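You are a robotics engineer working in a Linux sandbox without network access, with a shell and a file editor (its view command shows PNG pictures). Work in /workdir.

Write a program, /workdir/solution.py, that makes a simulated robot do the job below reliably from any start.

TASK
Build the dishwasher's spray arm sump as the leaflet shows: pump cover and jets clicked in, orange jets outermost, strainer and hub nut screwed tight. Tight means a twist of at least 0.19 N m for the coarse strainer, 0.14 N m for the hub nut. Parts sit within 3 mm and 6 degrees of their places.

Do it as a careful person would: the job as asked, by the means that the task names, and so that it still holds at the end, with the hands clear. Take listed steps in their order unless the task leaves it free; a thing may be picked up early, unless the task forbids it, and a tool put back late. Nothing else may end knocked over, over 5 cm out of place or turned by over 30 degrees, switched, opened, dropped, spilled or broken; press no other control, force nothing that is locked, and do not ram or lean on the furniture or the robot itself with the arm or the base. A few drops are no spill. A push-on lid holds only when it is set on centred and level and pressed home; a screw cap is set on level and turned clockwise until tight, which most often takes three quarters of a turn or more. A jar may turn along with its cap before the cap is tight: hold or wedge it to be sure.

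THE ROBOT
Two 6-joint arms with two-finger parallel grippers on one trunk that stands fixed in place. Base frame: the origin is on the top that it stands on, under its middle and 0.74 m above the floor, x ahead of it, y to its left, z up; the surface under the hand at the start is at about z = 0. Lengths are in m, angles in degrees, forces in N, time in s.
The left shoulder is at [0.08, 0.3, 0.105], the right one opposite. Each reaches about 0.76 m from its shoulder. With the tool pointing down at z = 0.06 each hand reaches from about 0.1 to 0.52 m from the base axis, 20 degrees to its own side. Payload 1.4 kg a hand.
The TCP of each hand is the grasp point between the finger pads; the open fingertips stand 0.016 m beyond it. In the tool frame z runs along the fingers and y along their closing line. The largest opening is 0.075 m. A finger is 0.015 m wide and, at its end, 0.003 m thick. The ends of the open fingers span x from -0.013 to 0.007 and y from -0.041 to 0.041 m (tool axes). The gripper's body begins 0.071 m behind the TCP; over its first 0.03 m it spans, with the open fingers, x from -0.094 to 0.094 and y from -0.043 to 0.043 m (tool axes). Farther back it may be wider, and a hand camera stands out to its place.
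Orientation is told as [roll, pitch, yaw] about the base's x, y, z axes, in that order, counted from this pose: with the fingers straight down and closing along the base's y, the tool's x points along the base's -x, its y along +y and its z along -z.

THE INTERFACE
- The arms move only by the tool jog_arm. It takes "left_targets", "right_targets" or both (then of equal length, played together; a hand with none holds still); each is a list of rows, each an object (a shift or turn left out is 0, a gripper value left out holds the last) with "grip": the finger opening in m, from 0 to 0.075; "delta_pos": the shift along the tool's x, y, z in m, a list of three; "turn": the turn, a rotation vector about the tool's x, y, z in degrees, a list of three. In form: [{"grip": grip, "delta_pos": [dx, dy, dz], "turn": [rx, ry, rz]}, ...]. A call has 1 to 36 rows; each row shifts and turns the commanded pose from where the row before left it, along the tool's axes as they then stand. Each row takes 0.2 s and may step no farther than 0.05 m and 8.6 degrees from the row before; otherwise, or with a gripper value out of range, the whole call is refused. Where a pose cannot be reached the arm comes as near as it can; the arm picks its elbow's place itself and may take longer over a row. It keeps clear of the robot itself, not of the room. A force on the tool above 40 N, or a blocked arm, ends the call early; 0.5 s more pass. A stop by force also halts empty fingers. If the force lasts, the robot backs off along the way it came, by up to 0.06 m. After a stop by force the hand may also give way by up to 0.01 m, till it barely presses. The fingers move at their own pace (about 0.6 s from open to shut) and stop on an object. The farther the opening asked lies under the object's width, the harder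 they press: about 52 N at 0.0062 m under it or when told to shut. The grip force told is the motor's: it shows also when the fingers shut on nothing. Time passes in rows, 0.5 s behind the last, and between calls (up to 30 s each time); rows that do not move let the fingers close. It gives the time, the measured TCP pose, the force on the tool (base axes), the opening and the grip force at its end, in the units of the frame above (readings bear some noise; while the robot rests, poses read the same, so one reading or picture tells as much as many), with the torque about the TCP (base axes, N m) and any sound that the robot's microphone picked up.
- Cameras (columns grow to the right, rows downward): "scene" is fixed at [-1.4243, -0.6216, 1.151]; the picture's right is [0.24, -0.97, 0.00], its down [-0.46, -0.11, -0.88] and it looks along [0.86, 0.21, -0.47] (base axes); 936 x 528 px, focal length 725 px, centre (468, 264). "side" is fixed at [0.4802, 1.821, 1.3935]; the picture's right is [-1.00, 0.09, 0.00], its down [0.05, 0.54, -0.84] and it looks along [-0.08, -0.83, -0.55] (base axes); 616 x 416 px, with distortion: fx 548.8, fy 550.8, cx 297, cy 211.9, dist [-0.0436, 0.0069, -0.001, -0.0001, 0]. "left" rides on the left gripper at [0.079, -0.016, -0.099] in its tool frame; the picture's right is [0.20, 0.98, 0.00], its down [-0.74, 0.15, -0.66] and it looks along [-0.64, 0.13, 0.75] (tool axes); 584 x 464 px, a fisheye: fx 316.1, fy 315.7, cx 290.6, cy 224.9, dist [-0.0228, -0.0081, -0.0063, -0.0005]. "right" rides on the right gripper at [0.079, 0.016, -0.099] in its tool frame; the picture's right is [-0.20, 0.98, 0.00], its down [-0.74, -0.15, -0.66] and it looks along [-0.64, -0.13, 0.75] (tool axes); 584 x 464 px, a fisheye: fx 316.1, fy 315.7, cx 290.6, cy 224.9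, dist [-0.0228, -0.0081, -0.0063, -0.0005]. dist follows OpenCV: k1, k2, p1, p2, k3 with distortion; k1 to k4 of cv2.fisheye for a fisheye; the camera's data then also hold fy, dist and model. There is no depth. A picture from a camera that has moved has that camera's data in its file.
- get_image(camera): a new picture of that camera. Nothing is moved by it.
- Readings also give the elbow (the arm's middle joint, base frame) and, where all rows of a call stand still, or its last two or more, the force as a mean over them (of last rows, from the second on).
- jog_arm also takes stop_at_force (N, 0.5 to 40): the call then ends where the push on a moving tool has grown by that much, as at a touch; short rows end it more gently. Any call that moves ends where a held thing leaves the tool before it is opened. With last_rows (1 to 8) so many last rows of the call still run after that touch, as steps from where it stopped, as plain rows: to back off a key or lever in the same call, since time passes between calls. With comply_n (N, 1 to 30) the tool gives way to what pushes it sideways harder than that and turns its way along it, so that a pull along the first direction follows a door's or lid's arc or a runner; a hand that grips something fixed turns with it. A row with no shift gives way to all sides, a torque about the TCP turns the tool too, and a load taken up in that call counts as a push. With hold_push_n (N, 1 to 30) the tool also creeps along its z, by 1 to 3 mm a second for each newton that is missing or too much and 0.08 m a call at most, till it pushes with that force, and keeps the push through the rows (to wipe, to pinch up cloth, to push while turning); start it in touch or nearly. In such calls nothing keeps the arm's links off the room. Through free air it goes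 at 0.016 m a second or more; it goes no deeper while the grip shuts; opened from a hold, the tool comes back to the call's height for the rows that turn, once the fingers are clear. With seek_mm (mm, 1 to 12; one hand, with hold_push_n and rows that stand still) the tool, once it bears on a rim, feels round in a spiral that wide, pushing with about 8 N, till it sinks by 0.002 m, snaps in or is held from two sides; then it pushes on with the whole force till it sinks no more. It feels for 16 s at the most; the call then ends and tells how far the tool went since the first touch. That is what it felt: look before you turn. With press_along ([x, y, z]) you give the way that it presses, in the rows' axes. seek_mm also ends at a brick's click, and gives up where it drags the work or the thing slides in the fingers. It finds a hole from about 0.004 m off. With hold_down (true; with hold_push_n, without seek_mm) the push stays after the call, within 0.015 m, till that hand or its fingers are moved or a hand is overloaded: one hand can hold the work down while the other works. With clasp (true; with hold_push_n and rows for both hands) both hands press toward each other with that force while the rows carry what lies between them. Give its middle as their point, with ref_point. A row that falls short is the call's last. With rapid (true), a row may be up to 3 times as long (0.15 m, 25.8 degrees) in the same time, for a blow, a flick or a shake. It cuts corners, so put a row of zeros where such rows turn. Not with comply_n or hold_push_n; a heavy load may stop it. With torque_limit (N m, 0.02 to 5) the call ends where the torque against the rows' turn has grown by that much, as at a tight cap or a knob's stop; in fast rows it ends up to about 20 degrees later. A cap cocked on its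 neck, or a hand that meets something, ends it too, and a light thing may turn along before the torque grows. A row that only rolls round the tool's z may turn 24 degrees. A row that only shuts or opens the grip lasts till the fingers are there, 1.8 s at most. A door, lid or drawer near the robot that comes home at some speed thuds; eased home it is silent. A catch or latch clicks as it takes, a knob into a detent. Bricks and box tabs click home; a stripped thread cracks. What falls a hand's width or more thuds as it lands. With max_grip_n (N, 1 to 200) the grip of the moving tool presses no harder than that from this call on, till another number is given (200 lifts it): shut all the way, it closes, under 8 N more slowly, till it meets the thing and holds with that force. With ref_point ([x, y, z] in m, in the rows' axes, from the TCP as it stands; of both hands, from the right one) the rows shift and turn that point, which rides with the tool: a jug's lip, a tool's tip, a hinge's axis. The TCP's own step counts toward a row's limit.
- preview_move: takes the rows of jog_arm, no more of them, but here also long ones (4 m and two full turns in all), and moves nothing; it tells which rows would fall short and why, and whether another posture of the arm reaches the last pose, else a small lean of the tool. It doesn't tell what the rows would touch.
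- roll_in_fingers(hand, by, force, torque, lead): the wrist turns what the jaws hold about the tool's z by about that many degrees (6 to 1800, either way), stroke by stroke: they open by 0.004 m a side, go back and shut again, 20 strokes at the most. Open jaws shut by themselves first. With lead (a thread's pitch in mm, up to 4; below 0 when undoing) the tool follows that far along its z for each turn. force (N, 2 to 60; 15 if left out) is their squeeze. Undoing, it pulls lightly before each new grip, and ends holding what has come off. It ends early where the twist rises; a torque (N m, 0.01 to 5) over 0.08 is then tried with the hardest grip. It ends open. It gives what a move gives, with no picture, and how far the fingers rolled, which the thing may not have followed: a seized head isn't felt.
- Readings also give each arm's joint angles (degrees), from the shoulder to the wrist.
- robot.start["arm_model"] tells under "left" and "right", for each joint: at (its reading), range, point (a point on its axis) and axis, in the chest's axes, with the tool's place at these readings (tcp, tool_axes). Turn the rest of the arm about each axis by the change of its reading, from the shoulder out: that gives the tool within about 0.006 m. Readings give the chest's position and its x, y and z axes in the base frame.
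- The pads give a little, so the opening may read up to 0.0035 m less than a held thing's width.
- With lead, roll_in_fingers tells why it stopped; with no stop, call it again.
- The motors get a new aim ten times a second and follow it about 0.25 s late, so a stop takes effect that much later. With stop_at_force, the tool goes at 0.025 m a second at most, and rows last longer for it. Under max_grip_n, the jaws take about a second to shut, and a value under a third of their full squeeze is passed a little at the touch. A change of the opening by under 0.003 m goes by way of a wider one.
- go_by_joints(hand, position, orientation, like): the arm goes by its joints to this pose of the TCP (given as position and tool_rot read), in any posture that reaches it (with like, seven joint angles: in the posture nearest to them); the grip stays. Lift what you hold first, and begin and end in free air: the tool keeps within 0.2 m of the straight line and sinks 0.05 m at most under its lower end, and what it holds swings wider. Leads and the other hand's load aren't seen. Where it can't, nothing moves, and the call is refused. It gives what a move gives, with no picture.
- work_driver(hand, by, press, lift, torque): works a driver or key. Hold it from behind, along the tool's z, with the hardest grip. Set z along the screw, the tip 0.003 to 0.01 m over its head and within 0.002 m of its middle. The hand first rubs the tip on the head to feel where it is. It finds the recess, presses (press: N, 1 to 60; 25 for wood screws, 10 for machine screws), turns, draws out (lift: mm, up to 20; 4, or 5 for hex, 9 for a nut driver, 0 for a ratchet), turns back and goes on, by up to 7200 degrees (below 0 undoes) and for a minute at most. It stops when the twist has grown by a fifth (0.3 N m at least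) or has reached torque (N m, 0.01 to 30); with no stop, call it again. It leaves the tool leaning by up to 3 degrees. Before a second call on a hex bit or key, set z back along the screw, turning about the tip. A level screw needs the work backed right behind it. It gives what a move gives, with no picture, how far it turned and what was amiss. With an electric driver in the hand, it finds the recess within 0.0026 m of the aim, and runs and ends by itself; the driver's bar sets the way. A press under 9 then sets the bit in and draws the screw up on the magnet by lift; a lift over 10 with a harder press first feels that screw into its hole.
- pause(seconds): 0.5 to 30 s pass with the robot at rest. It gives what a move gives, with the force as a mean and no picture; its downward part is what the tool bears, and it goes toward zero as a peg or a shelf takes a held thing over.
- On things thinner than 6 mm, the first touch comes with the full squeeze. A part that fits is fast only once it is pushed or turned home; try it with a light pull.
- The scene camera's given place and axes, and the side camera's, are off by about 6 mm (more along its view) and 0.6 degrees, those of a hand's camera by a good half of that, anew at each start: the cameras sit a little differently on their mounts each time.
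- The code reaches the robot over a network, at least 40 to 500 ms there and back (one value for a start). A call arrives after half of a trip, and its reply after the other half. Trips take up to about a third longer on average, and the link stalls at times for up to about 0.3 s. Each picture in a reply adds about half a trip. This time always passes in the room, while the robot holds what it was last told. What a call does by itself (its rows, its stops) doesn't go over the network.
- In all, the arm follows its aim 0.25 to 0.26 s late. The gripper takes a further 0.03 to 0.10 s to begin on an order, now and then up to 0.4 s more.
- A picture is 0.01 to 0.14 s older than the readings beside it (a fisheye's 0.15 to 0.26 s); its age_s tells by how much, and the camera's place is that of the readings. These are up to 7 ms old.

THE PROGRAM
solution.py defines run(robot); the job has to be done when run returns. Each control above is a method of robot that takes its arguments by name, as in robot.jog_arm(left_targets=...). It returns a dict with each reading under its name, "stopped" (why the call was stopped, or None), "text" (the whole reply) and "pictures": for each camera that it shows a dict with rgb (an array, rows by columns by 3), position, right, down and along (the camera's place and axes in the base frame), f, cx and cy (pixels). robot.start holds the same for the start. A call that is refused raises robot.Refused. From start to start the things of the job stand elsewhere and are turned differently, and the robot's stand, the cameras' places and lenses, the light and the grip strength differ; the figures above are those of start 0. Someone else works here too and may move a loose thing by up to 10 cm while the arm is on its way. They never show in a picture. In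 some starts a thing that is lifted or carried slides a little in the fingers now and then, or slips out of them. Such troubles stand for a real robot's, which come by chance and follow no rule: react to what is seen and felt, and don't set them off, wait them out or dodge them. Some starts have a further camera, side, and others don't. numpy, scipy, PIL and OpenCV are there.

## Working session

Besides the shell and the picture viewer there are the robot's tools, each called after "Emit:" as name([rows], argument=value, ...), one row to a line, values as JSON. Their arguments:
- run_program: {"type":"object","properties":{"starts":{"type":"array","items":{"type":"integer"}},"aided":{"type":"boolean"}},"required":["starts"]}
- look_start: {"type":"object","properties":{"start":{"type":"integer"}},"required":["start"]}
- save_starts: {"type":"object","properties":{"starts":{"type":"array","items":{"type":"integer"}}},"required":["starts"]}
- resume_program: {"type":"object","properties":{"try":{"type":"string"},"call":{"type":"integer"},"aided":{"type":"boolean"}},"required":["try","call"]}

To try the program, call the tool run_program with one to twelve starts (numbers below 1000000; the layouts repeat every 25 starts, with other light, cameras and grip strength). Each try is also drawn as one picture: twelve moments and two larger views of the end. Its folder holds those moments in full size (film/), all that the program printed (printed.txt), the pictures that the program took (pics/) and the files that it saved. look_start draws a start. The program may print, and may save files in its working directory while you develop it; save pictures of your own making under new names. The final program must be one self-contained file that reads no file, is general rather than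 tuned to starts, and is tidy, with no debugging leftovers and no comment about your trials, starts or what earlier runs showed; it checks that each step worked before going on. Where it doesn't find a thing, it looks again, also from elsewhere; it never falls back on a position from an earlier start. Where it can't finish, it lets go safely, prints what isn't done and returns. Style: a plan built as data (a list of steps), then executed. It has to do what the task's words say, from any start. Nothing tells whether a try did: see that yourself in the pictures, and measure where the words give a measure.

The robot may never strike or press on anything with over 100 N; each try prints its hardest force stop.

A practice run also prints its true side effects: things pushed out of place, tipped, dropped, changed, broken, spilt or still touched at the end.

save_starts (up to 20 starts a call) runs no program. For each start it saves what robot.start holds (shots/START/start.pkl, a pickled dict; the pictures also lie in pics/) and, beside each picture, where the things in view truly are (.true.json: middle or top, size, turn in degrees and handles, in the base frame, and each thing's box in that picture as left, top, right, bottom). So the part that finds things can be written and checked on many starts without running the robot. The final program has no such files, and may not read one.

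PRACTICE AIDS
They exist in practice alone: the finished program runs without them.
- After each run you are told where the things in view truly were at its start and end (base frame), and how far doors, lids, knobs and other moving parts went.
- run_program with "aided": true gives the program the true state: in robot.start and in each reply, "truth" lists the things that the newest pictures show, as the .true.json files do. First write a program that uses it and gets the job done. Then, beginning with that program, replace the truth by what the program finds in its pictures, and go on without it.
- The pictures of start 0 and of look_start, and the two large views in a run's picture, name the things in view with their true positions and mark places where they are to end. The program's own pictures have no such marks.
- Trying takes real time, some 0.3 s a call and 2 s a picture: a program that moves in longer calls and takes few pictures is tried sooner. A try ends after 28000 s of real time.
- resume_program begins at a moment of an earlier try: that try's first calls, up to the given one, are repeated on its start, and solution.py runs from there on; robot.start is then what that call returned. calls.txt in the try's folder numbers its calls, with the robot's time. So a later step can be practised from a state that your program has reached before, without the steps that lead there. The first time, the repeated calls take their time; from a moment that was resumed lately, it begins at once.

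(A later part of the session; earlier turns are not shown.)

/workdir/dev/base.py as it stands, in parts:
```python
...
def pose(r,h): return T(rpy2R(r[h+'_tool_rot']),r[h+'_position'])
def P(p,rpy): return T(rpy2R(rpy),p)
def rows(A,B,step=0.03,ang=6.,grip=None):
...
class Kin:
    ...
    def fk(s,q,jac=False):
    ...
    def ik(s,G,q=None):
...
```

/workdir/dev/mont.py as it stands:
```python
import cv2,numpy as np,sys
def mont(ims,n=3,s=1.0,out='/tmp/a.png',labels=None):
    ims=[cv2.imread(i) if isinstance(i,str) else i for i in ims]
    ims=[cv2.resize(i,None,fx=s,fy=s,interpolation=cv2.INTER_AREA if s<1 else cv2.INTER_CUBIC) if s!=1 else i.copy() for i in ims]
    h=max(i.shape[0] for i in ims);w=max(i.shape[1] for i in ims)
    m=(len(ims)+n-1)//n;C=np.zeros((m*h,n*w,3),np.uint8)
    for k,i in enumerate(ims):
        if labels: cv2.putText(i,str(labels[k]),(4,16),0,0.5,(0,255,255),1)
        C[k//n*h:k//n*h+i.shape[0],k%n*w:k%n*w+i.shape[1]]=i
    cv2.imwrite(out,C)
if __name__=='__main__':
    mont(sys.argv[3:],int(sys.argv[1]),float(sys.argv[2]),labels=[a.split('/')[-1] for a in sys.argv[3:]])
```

View /tmp/a.png

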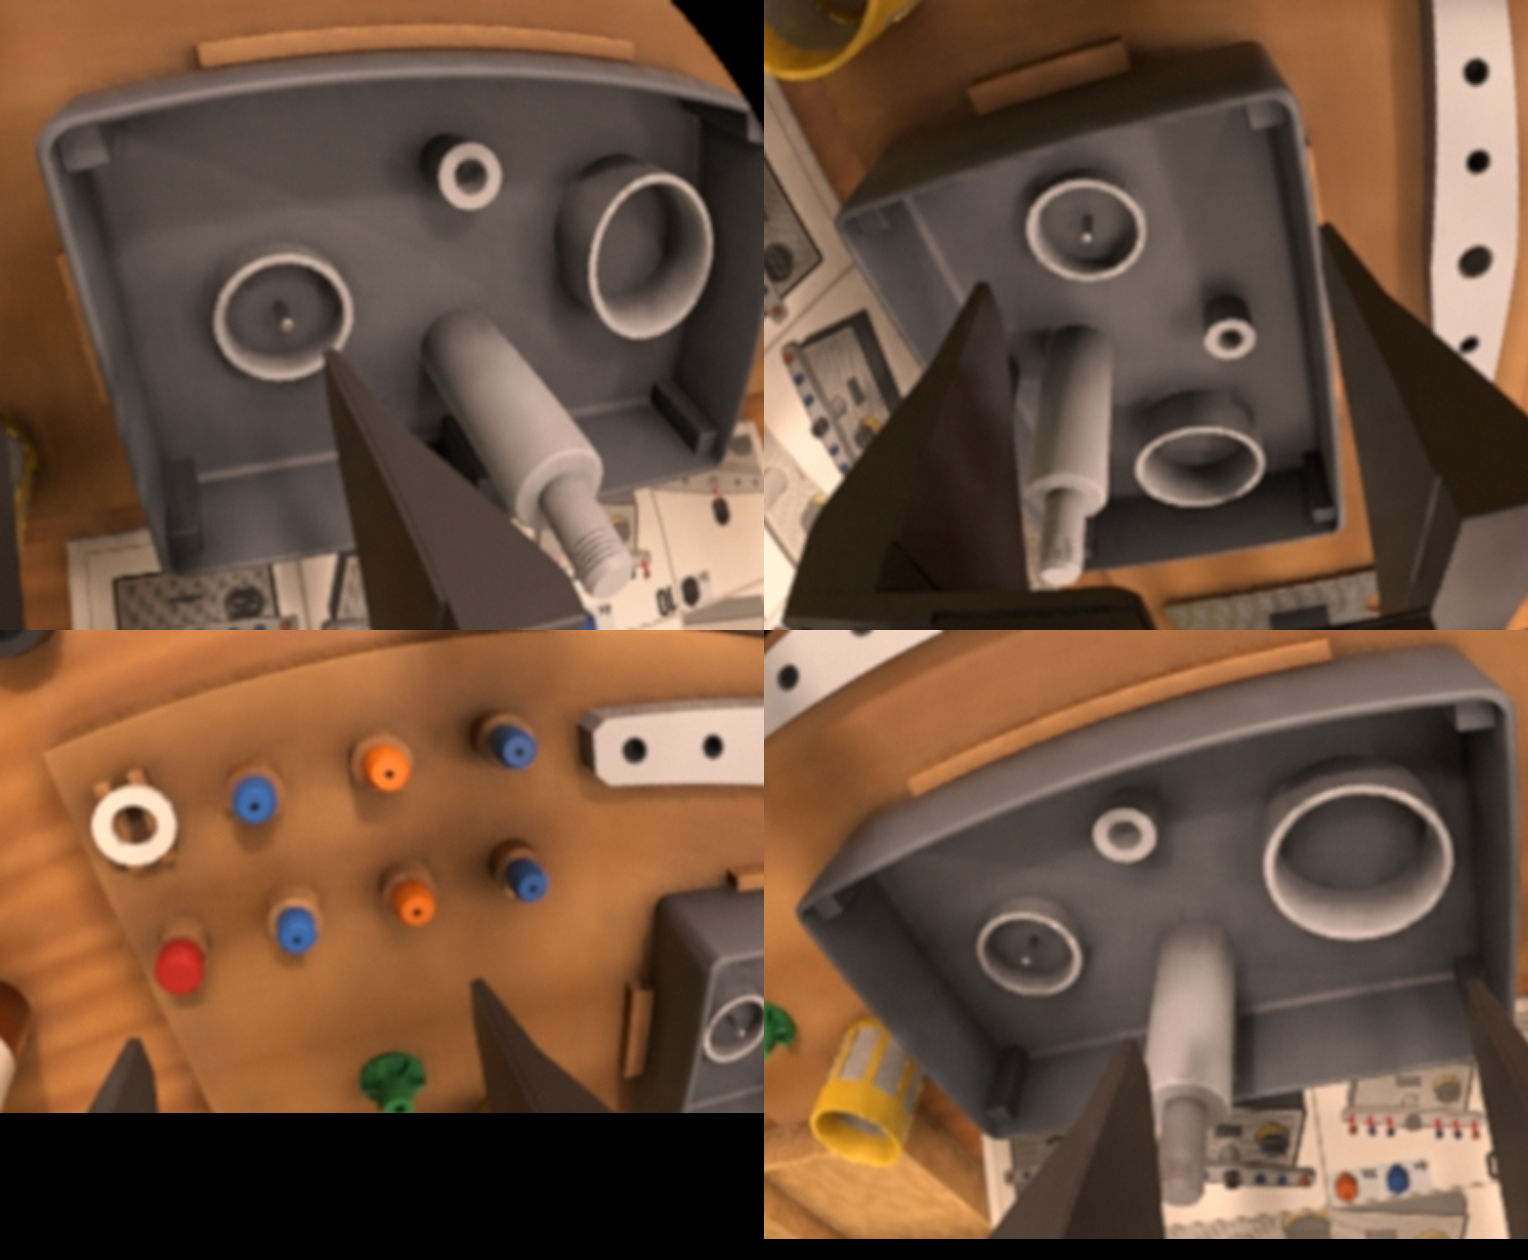

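```bash
cd /workdir; cat > dev/ba0.py <<'EOF'
import sys;sys.path.insert(0,'/workdir/dev')
from base import *;from cam import *
from scipy.optimize import least_squares
import json
np.set_printoptions(precision=1,suppress=True,linewidth=150)
d='/workdir/runs/004_start1/pics/'
K={'Wa':(.263,-.498,.030),'V':(.323,-.5,.049),'a3':(.265,-.451,.044),'a2':(.265,-.403,.044),'a1':(.265,-.355,.044),'b3':(.323,-.451,.044),'b2':(.323,-.403,.044),'b1':(.323,-.355,.044),'FF':(.481,-.36,.08),'I':(.432,-.427,.042),'Cv':(.188,-.217,.028),'AH':(.273,-.17,.034)}
U={'PR':(.45,-.235,.04),'VR':(.42,-.17,.04),'FR':(.44,-.09,.05),'PT':(.47,-.17,.14),'C1':(.38,-.29,.07),'C2':(.38,-.05,.07),'C3':(.52,-.29,.07),'C4':(.52,-.05,.07),'PS':(.47,-.17,.11),'ST':(.45,-.235,.04),'h3':(.273,-.3,.034),'h2':(.273,-.26,.034),'h1':(.273,-.22,.034),'B1':(.23,-.53,.018)}
def m(i,x,y): return ((x-526*(i%3))/.9,(y-418*(i//3))/.9)
z0=lambda x,y:(220+x/2.1,y/2.1);z1=lambda x,y:(110+(x-764)/2.1,60+y/2.1);z2=lambda x,y:(150+x/2.1,(y-630)/2.1);z3=lambda x,y:(40+(x-764)/2.1,(y-630)/2.1)
O={'004':dict(Wa=m(0,342,89),V=m(0,375,137),a3=m(0,386,66),a2=m(0,428,41),a1=m(0,460,19),b3=m(0,412,109),b2=m(0,447,87),b1=m(0,477,65),FF=m(0,508,176),B1=m(0,292,71)),
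'007':dict(Wa=z2(134,826),V=z2(180,970),a3=z2(255,806),a2=z2(389,774),a1=z2(518,751),b3=z2(297,938),b2=z2(416,912),b1=z2(532,888),I=z2(400,1106),PR=z2(735,1029),h3=z2(635,750),h2=z2(713,747),h1=m(1,995,50),AH=m(1,1024,51),B1=z2(45,752),VR=m(1,1020,140),C1=z2(712,960)),
'009':dict(Wa=m(2,1187,19),V=m(2,1203,86),b3=m(2,1260,66),b2=m(2,1320,51),b1=m(2,1382,41),I=m(2,1320,162),PR=m(2,1498,132),VR=m(2,1548,98),C1=m(2,1483,78),C3=m(2,1474,208)),
'014':dict(PR=m(3,214,520),VR=m(3,267,474),FR=m(3,352,491),PT=m(3,295,608),C1=m(3,124,497),C2=m(3,414,439),C4=m(3,399,563),C3=m(3,192,596),FF=m(3,126,600),b1=m(3,64,482),b2=m(3,37,501),I=m(3,78,563)),
'018':dict(PR=m(4,753,596),VR=m(4,810,550),FR=m(4,899,566),PT=m(4,836,697),C1=m(4,660,560),C2=m(4,965,507),h3=m(4,624,469),h2=m(4,661,451),h1=m(4,704,434),b1=m(4,603,536),b2=m(4,575,550),a1=m(4,582,487),a2=m(4,555,506),I=m(4,612,622)),
'021':dict(PR=z3(1030,953),VR=z3(1125,834),FR=z3(1358,862),PT=z3(1184,1192),C1=z3(800,912),C2=z3(1508,700),C3=z3(995,1137),FF=z3(856,1130),ST=z3(1026,960),PS=z3(1190,1100),h3=m(5,1073,460),b1=m(5,1066,521)),
'026':dict(PR=m(6,270,972),VR=m(6,356,955),FR=m(6,405,1000),C1=m(6,230,896),C2=m(6,476,989),FF=m(6,119,1015),I=m(6,72,938)),
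'028':dict(PR=z1(1087,230),VR=z1(1230,339),FR=z1(1200,465),PT=z1(1060,578),C1=z1(1292,94),C3=z1(840,212),C2=z1(1342,526),ST=z1(1086,237),PS=z1(1066,493),h3=z1(1476,72),h2=z1(1478,162),h1=z1(1469,344),Cv=m(7,993,952),FF=m(7,642,890)),
'031':dict(PR=z0(283,318),VR=z0(470,176),FR=z0(651,255),PT=z0(610,578),C1=z0(45,135),C3=z0(178,570),C4=z0(720,456),ST=z0(287,325),PS=z0(560,487),b1=m(8,1171,880),b2=m(8,1126,904),b3=m(8,1089,927),V=m(8,1060,948),I=m(8,1160,1015))}
# in 028 the third hole seen is h1 and the large one the hub
O['028']['h1']=z1(1474,262);O['028'].pop('h1')
O['028']['AH']=z1(1474,262);O['028'].pop('h3');O['028'].pop('h2');O['007'].pop('AH')
cams={k:Cam(json.load(open(d+k+'_right.json'))) for k in O}
names=list(U);ks=list(O)
def un(x):
    P_=dict(K);P_.update({n:x[3*i:3*i+3] for i,n in enumerate(names)});return P_,x[3*len(names):].reshape(-1,6)
def res(x,v=False):
    P_,D=un(x);r=[]
    for k,dd in zip(ks,D):
        c=cams[k];R=Rot.from_rotvec(dd[3:]).as_matrix()@c.R
        e=c.pc((np.array([P_[n] for n in O[k]])-c.p-dd[:3])@R)-np.array(list(O[k].values()))
        if v: print(k,'dpos',dd[:3]*1000,'drot',np.degrees(dd[3:]),'rms %.1f'%np.sqrt((e**2).mean()),[(n,np.round(q)) for n,q in zip(O[k],e) if np.abs(q).max()>4])
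        r+=[e.ravel()/1.5,dd[:3]/.02,dd[3:]/.1]
    return np.concatenate(r)
x=np.r_[np.array(list(U.values())).ravel(),np.zeros(6*len(ks))]
s=least_squares(res,x,loss='soft_l1');res(s.x,True);P_,D=un(s.x)
for n in names: print(n,P_[n]*1000)
pickle.dump({k:(Rot.from_rotvec(dd[3:]).as_matrix()@cams[k].R,cams[k].p+dd[:3]) for k,dd in zip(ks,D)},open('/workdir/dev/ba0.pkl','wb'))
EOF
python3 dev/ba0.py
```

```text
004 dpos [ 1.3  6.  12.1] drot [ 1.6  0.7 -1.8] rms 1.0 []
007 dpos [-3.3  4.5 10.4] drot [ 0.7  0.7 -2.3] rms 0.6 []
009 dpos [-4.9  4.8  9.2] drot [ 0.2  0.4 -2.6] rms 2.5 [('C3', array([-10.,   3.]))]
014 dpos [-7.6  2.8  8.4] drot [-1.3  1.  -1.8] rms 1.1 []
018 dpos [-10.    2.6   8.8] drot [-1.8 -1.1 -1.6] rms 0.7 []
021 dpos [-8.7 -0.7  7.6] drot [-1.2  0.7 -1.4] rms 0.6 []
026 dpos [-17.5  -3.    5.1] drot [-0.8 -1.8 -1.6] rms 1.5 []
028 dpos [-0.7 -5.3 11.7] drot [-1.1  1.4 -2.5] rms 1.3 [('C3', array([1., 5.]))]
031 dpos [-5.3  2.6 11.2] drot [-1.   0.4 -1.8] rms 1.0 []
PR [ 436.4 -230.3   36.2]
VR [ 391.1 -164.6   42.7]
FR [420.8 -86.1  46.1]
PT [ 463.4 -159.3  145.6]
C1 [ 353.4 -283.    76. ]
C2 [354.3 -35.8  69.3]
C3 [ 508.1 -281.7   75.7]
C4 [511.4 -31.7  69.1]
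PS [ 464.2 -158.9  108.5]
ST [ 436.4 -230.1   41. ]
h3 [ 271.8 -303.2   37.5]
h2 [ 272.  -263.4   36.8]
h1 [ 272.  -223.9   36.6]
B1 [ 222.8 -522.7   23.3]
```

```bash
cd /workdir
python3 - <<'EOF'
import sys;sys.path.insert(0,'dev')
from mont import *
mont([f'shots/{s}/pics/000_right.png' for s in range(2,22)],5,0.5,labels=list(range(2,22)))
EOF
```

```text
(no output)
```

View /tmp/a.png

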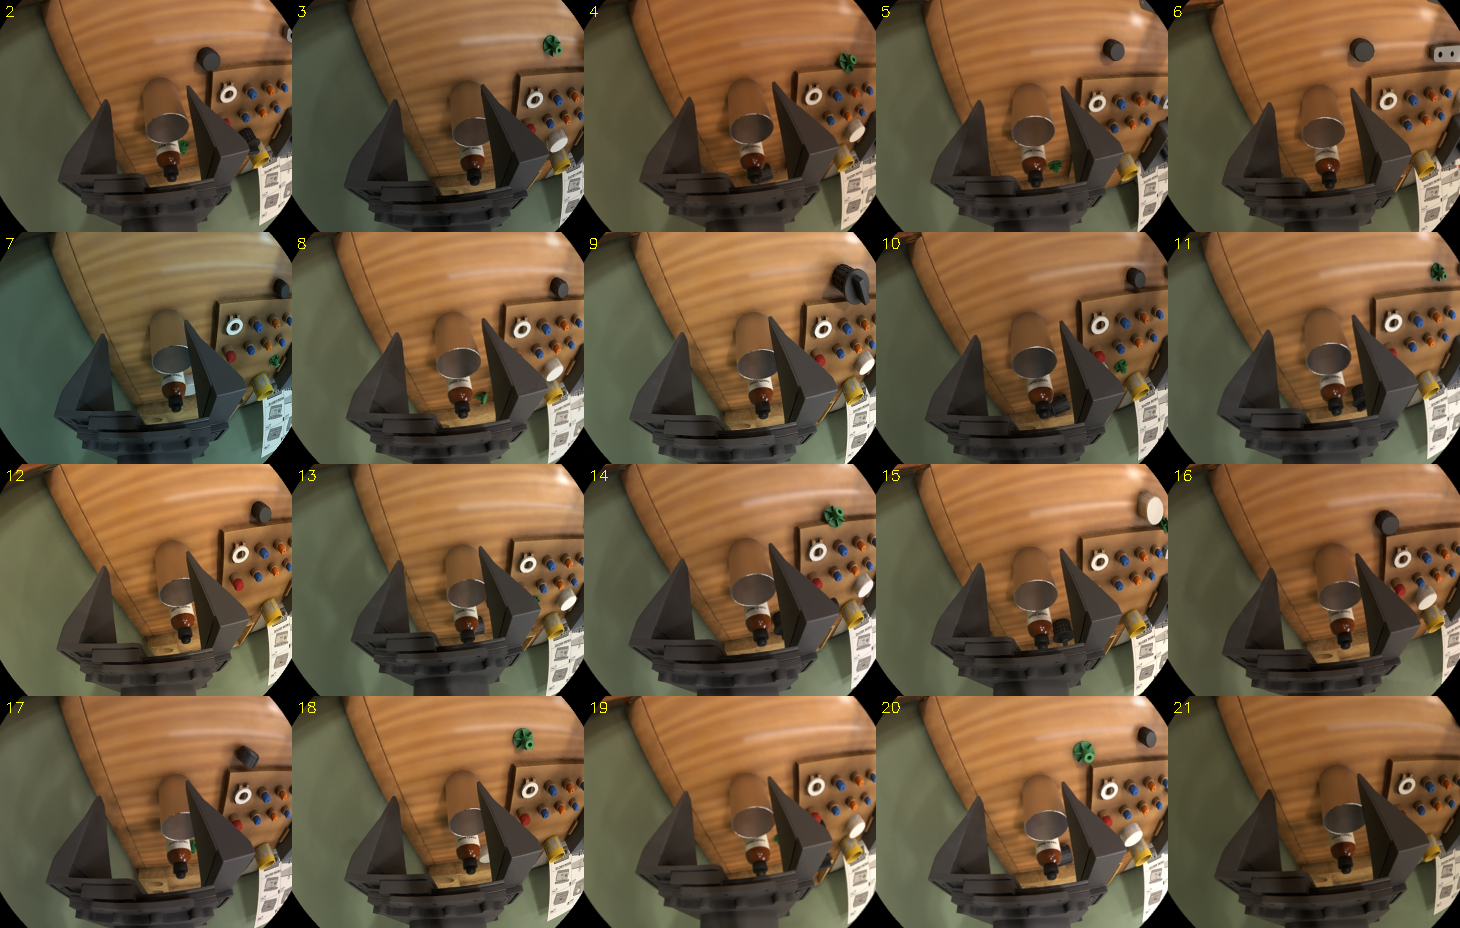

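```bash
cd /workdir; cat > dev/expl.py <<'EOF'
from base import *
class X:
    def __init__(s,robot):
        s.robot=robot;s.log=[];r=robot.start
        s.cmd={h:pose(r,h) for h in('left','right')};s.last={h:r for h in s.cmd}
        s.k={h:Kin(r['arm_model'][h],np.array(r['chest position'])) for h in s.cmd}
        s.start={k:v for k,v in r.items() if k!='pictures'}
    def go(s,h,G,grip=None,still=2,step=.03,**k):
        rr=rows(s.cmd[h],G,grip=grip,step=step)+[{}]*still
        for i in range(0,len(rr),36): r=s.robot.jog_arm(**{h+'_targets':rr[i:i+36]},**k)
        s.cmd[h]=G;s.last[h]=r
        if r['stopped']: print('STOP',r['stopped'])
        s.log.append(('go',h,G,{k:v for k,v in r.items() if k!='pictures'}))
        return r
    def shot(s,h,tag=''):
        r=s.robot.get_image(camera=h)
        s.log.append(('shot',h,tag,dict(r),s.cmd.get(h),{k:v for k,v in s.last.get(h,{}).items() if k!='pictures'}));return r
    def save(s): pickle.dump((s.start,s.log),open('log.pkl','wb'))
EOF
cat > solution.py <<'EOF'
import sys
sys.path.insert(0,'/workdir/dev')
from expl import *
def run(robot):
    x=X(robot);h='right'
    x.go(h,P([0.187,-0.6293,0.16],[0,-5,0]))
    x.go(h,P([0.2,-0.5,0.15],[0,-5,0]));x.shot(h,'v')
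    x.go(h,P([0.22,-0.1,0.1],[0,0,0]));x.shot(h,'v')
    x.go(h,P([0.25,0.0,0.07],[0,5,80]))
    for w in (.075,.05,.03,.016,0):
        x.go(h,x.cmd[h],grip=w,still=5);x.shot(h,'fing')
    x.go(h,P([0.3,-0.1,0.15],[0,-5,20]),grip=.075)
    G=P([.37,-.19,.15],[0,-8,0]);x.go(h,G);x.shot(h,'v')
    q,_=x.k[h].ik(G)
    for j in range(6):
        a=2. if j<3 else 4.
        for d in (1,0,-.5,-1,0,.5):
            qq=q.copy();qq[j]+=d*a
            x.go(h,x.k[h].fk(qq));x.shot(h,'j%d'%j)
    for p,o in [([.40,-.17,.16],[0,-10,-60]),([.36,-.25,.13],[0,0,0]),([.33,-.4,.1],[0,0,0]),([.30,-.45,.075],[0,0,0]),([.33,-.42,.1],[0,0,-90]),([.42,-.42,.12],[0,0,-50]),([.32,-.33,.14],[0,0,0]),([.3,-.1,.14],[0,0,0]),([.33,-.05,.13],[0,0,0])]:
        x.go(h,P(p,o));x.shot(h,'v')
    h='left'
    for p,o in [([.36,.2,.15],[0,-5,0]),([.30,.2,.12],[0,0,0]),([.37,.2,.12],[0,0,-90]),([.40,.17,.08],[0,0,0]),([.3,.25,.10],[0,0,-60]),([.33,.15,.13],[-25,0,0])]:
        x.go(h,P(p,o));x.shot(h,'v')
    G=P([.33,.13,.14],[0,-40,-90]);x.go(h,G);x.shot(h,'g')
    x.go('right',x.cmd['right'],grip=.016,still=5);x.shot(h,'g')
    x.go('right',P([.33,-.05,.13],[0,0,90]),grip=.075);x.shot(h,'g')
    x.go('right',P([.3,-.2,.13],[0,0,0]))
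    x.go(h,P([0.25,0.0,0.07],[0,5,-80]))
    for w in (.075,.05,.03,.016,0):
        x.go(h,x.cmd[h],grip=w,still=5);x.shot(h,'fing')
    x.save()
EOF
python3 - <<'EOF'
import sys;sys.path.insert(0,'/workdir/dev')
from base import *
st=pickle.load(open('/workdir/shots/1/start.pkl','rb'))
k={h:Kin(st['arm_model'][h],np.array(st['chest position'])) for h in('left','right')}
for h,p,o in [('right',[0.22,-0.1,0.1],[0,0,0]),('right',[0.25,0.0,0.07],[0,5,80]),('right',[.40,-.17,.16],[0,-10,-60]),('right',[.33,-.05,.13],[0,0,0]),('left',[.33,.13,.14],[0,-40,-90]),('left',[.33,.15,.13],[-25,0,0]),('left',[.36,.2,.15],[0,-5,0])]:
    q,e=k[h].ik(P(p,o));print(p,o,np.round(q),round(e,4))
EOF
```

```text
[0.22, -0.1, 0.1] [0, 0, 0] [ 44.   3. 107.  70.  90.  44.] 0.0
[0.25, 0.0, 0.07] [0, 5, 80] [ 61.  33.  75.  76.  92. -19.] 0.0
[0.4, -0.17, 0.16] [0, -10, -60] [ 19.  22.  69.  87. 100.  79.] 0.0
[0.33, -0.05, 0.13] [0, 0, 0] [39. 30. 66. 85. 90. 39.] 0.0
[0.33, 0.13, 0.14] [0, -40, -90] [ 20.  -1. 105.  60.  53. -65.] 0.0
[0.33, 0.15, 0.13] [-25, 0, 0] [14.  9. 97. 67. 66. 16.] 0.0
[0.36, 0.2, 0.15] [0, -5, 0] [17. 15. 81. 79. 91. 17.] 0.0
```

Emit:
run_program(starts=[9], aided=true)

```text
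start 9: the program ran to its end; ended at 163 s after 139 calls; force stops 0; side effects: none; picture: runs/005_start9/film.png
truly, at the start (base frame, m): pump impeller middle [0.491, -0.427, 0.03], turned 7.0 degrees; check valve middle [0.323, -0.5, 0.035], turned -90.0 degrees; steel screen middle [0.373, 0.195, 0.039], turned 0.0 degrees; fine filter middle [0.481, -0.36, 0.049], turned -90.0 degrees; thrust washer middle [0.263, -0.498, 0.028], turned -90.0 degrees; new spray arm middle [0.198, -0.142, 0.021], turned 109.0 degrees; pump cover middle [0.391, -0.345, 0.032], turned -90.0 degrees; coarse strainer middle [0.187, -0.449, 0.031], turned 31.0 degrees; hub nut middle [0.425, -0.548, 0.011], turned -46.0 degrees; drive jet middle [0.265, -0.403, 0.033], turned -90.0 degrees; wash jet middle [0.323, -0.355, 0.033], turned -90.0 degrees; wash jet middle [0.323, -0.451, 0.033], turned -90.0 degrees; wash jet middle [0.265, -0.355, 0.033], turned -90.0 degrees; wash jet middle [0.265, -0.451, 0.033], turned -90.0 degrees; drive jet middle [0.323, -0.403, 0.033], turned -90.0 degrees; steel brush cup middle [0.253, -0.61, 0.043], turned 0.0 degrees
truly, at the end (base frame, m): pump impeller middle [0.491, -0.427, 0.03], turned 7.0 degrees; check valve middle [0.323, -0.5, 0.035], turned -90.0 degrees; steel screen middle [0.373, 0.195, 0.039], turned 0.0 degrees; fine filter middle [0.481, -0.36, 0.049], turned -90.0 degrees; thrust washer middle [0.263, -0.498, 0.028], turned -90.0 degrees; new spray arm middle [0.198, -0.142, 0.021], turned 109.0 degrees; pump cover middle [0.391, -0.345, 0.032], turned -90.0 degrees; coarse strainer middle [0.187, -0.449, 0.031], turned 31.0 degrees; hub nut middle [0.425, -0.548, 0.011], turned -46.0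 degrees; drive jet middle [0.265, -0.403, 0.033], turned -90.0 degrees; wash jet middle [0.323, -0.355, 0.033], turned -90.0 degrees; wash jet middle [0.323, -0.451, 0.033], turned -90.0 degrees; wash jet middle [0.265, -0.355, 0.033], turned -90.0 degrees; wash jet middle [0.265, -0.451, 0.033], turned -90.0 degrees; drive jet middle [0.323, -0.403, 0.033], turned -90.0 degrees; sump board middle [0.373, -0.14, 0.017], turned -90.0 degrees
```

```bash
cd /workdir; cat > dev/ld.py <<'EOF'
import sys;sys.path.insert(0,'/workdir/dev')
import pickle,glob,numpy as np,cv2
from mont import mont
np.set_printoptions(precision=1,suppress=True,linewidth=170)
def run(n): return sorted(glob.glob('/workdir/runs/%03d_*'%n))[0]
def shots(n):
    st,log=pickle.load(open(run(n)+'/log.pkl','rb'))
    return st,[dict(h=l[1],tag=l[2],pic=l[3]['pictures'][l[1]],truth=l[3].get('truth'),cmd=l[4],r=l[5]) for l in log if l[0]=='shot']
bgr=lambda s:np.ascontiguousarray(s['pic']['rgb'][...,::-1])
EOF
python3 - <<'EOF'
import sys;sys.path.insert(0,'dev')
from ld import *
st,S=shots(5)
print([(i,s['tag']) for i,s in enumerate(S) if s['tag'][0]!='j'])
I=[2,4,6,47,48,49,54,55,56,59,60,61]
mont([bgr(S[i]) for i in I],4,.68,labels=I)
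EOF
```

```text
[(0, 'v'), (1, 'v'), (2, 'fing'), (3, 'fing'), (4, 'fing'), (5, 'fing'), (6, 'fing'), (7, 'v'), (44, 'v'), (45, 'v'), (46, 'v'), (47, 'v'), (48, 'v'), (49, 'v'), (50, 'v'), (51, 'v'), (52, 'v'), (53, 'v'), (54, 'v'), (55, 'v'), (56, 'v'), (57, 'v'), (58, 'v'), (59, 'g'), (60, 'g'), (61, 'g'), (62, 'fing'), (63, 'fing'), (64, 'fing'), (65, 'fing'), (66, 'fing')]
```

View /tmp/a.png

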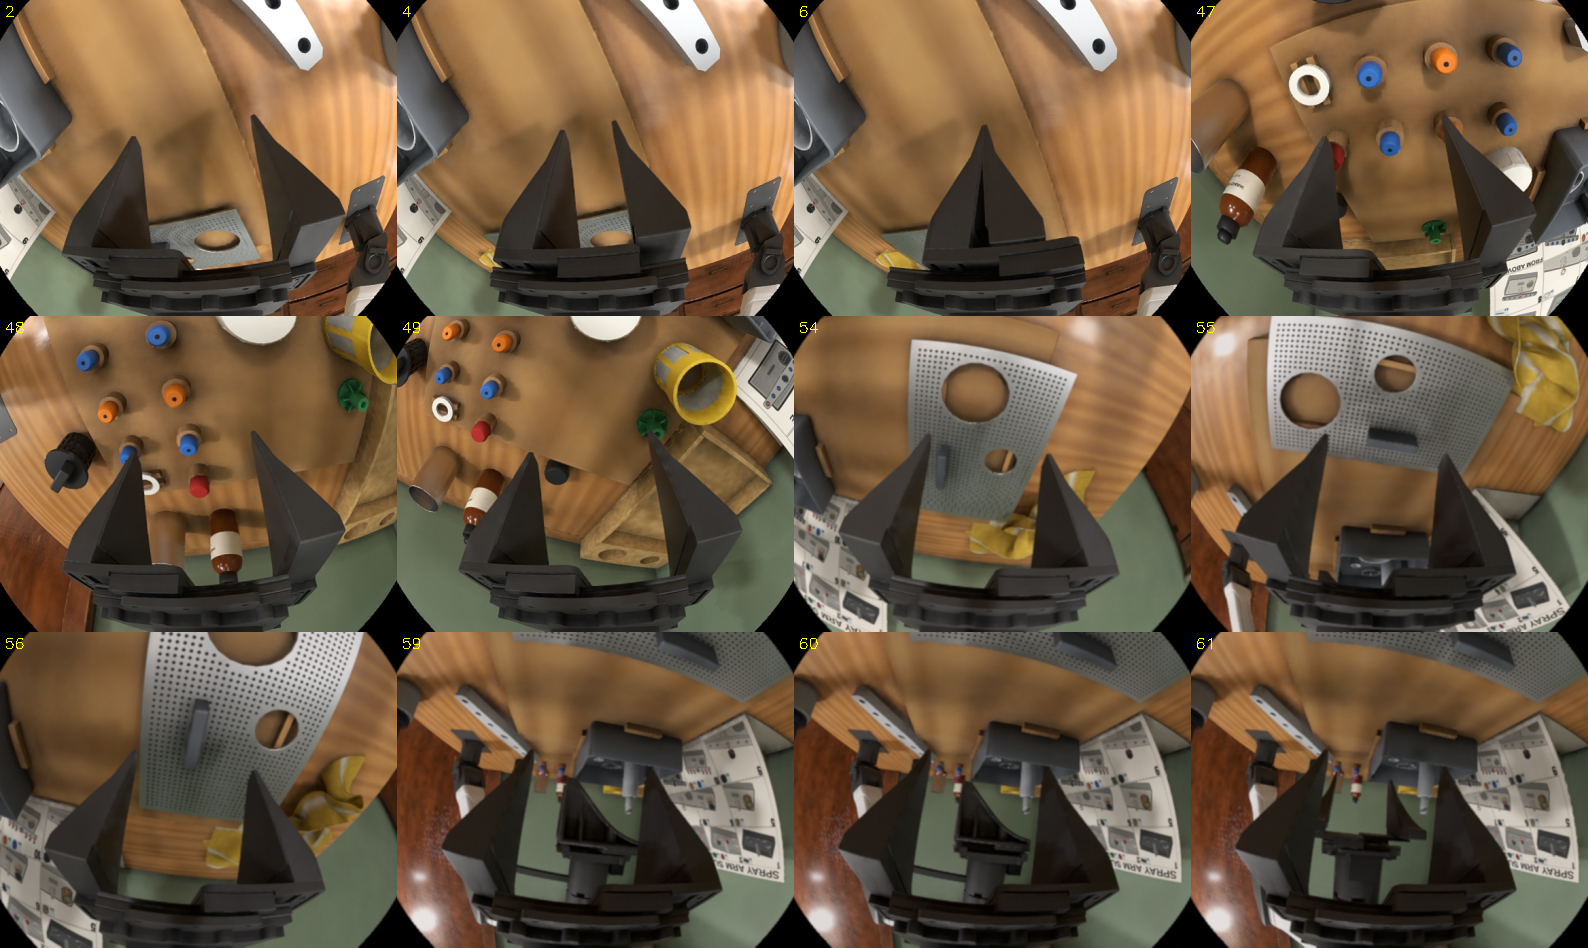

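```bash
cd /workdir; python3 - <<'EOF'
import sys;sys.path.insert(0,'dev')
from ld import *
st,S=shots(5)
g=lambda im:(255*(im/255.)**.6).astype(np.uint8)
def grid(im,x0,y0,s):
    im=cv2.resize(im,None,fx=s,fy=s,interpolation=cv2.INTER_CUBIC)
    return im
a=grid(g(bgr(S[2])[150:464,70:530]),70,150,1.7);b=grid(g(bgr(S[5])[150:464,70:530]),70,150,1.7)
c=grid(g(bgr(S[60])[200:400,200:400]),0,0,2.67);d=grid(g(bgr(S[61])[200:400,170:370]),0,0,2.67)
mont([a,b,c,d],2,1)
print([S[i]['r']['right_gripper_width'] for i in range(2,7)],[S[i]['r']['left_gripper_width'] for i in range(62,67)])
EOF
```

```text
[0.0747, 0.0499, 0.03, 0.016, 0.0] [0.0746, 0.0501, 0.0302, 0.016, 0.0]
```

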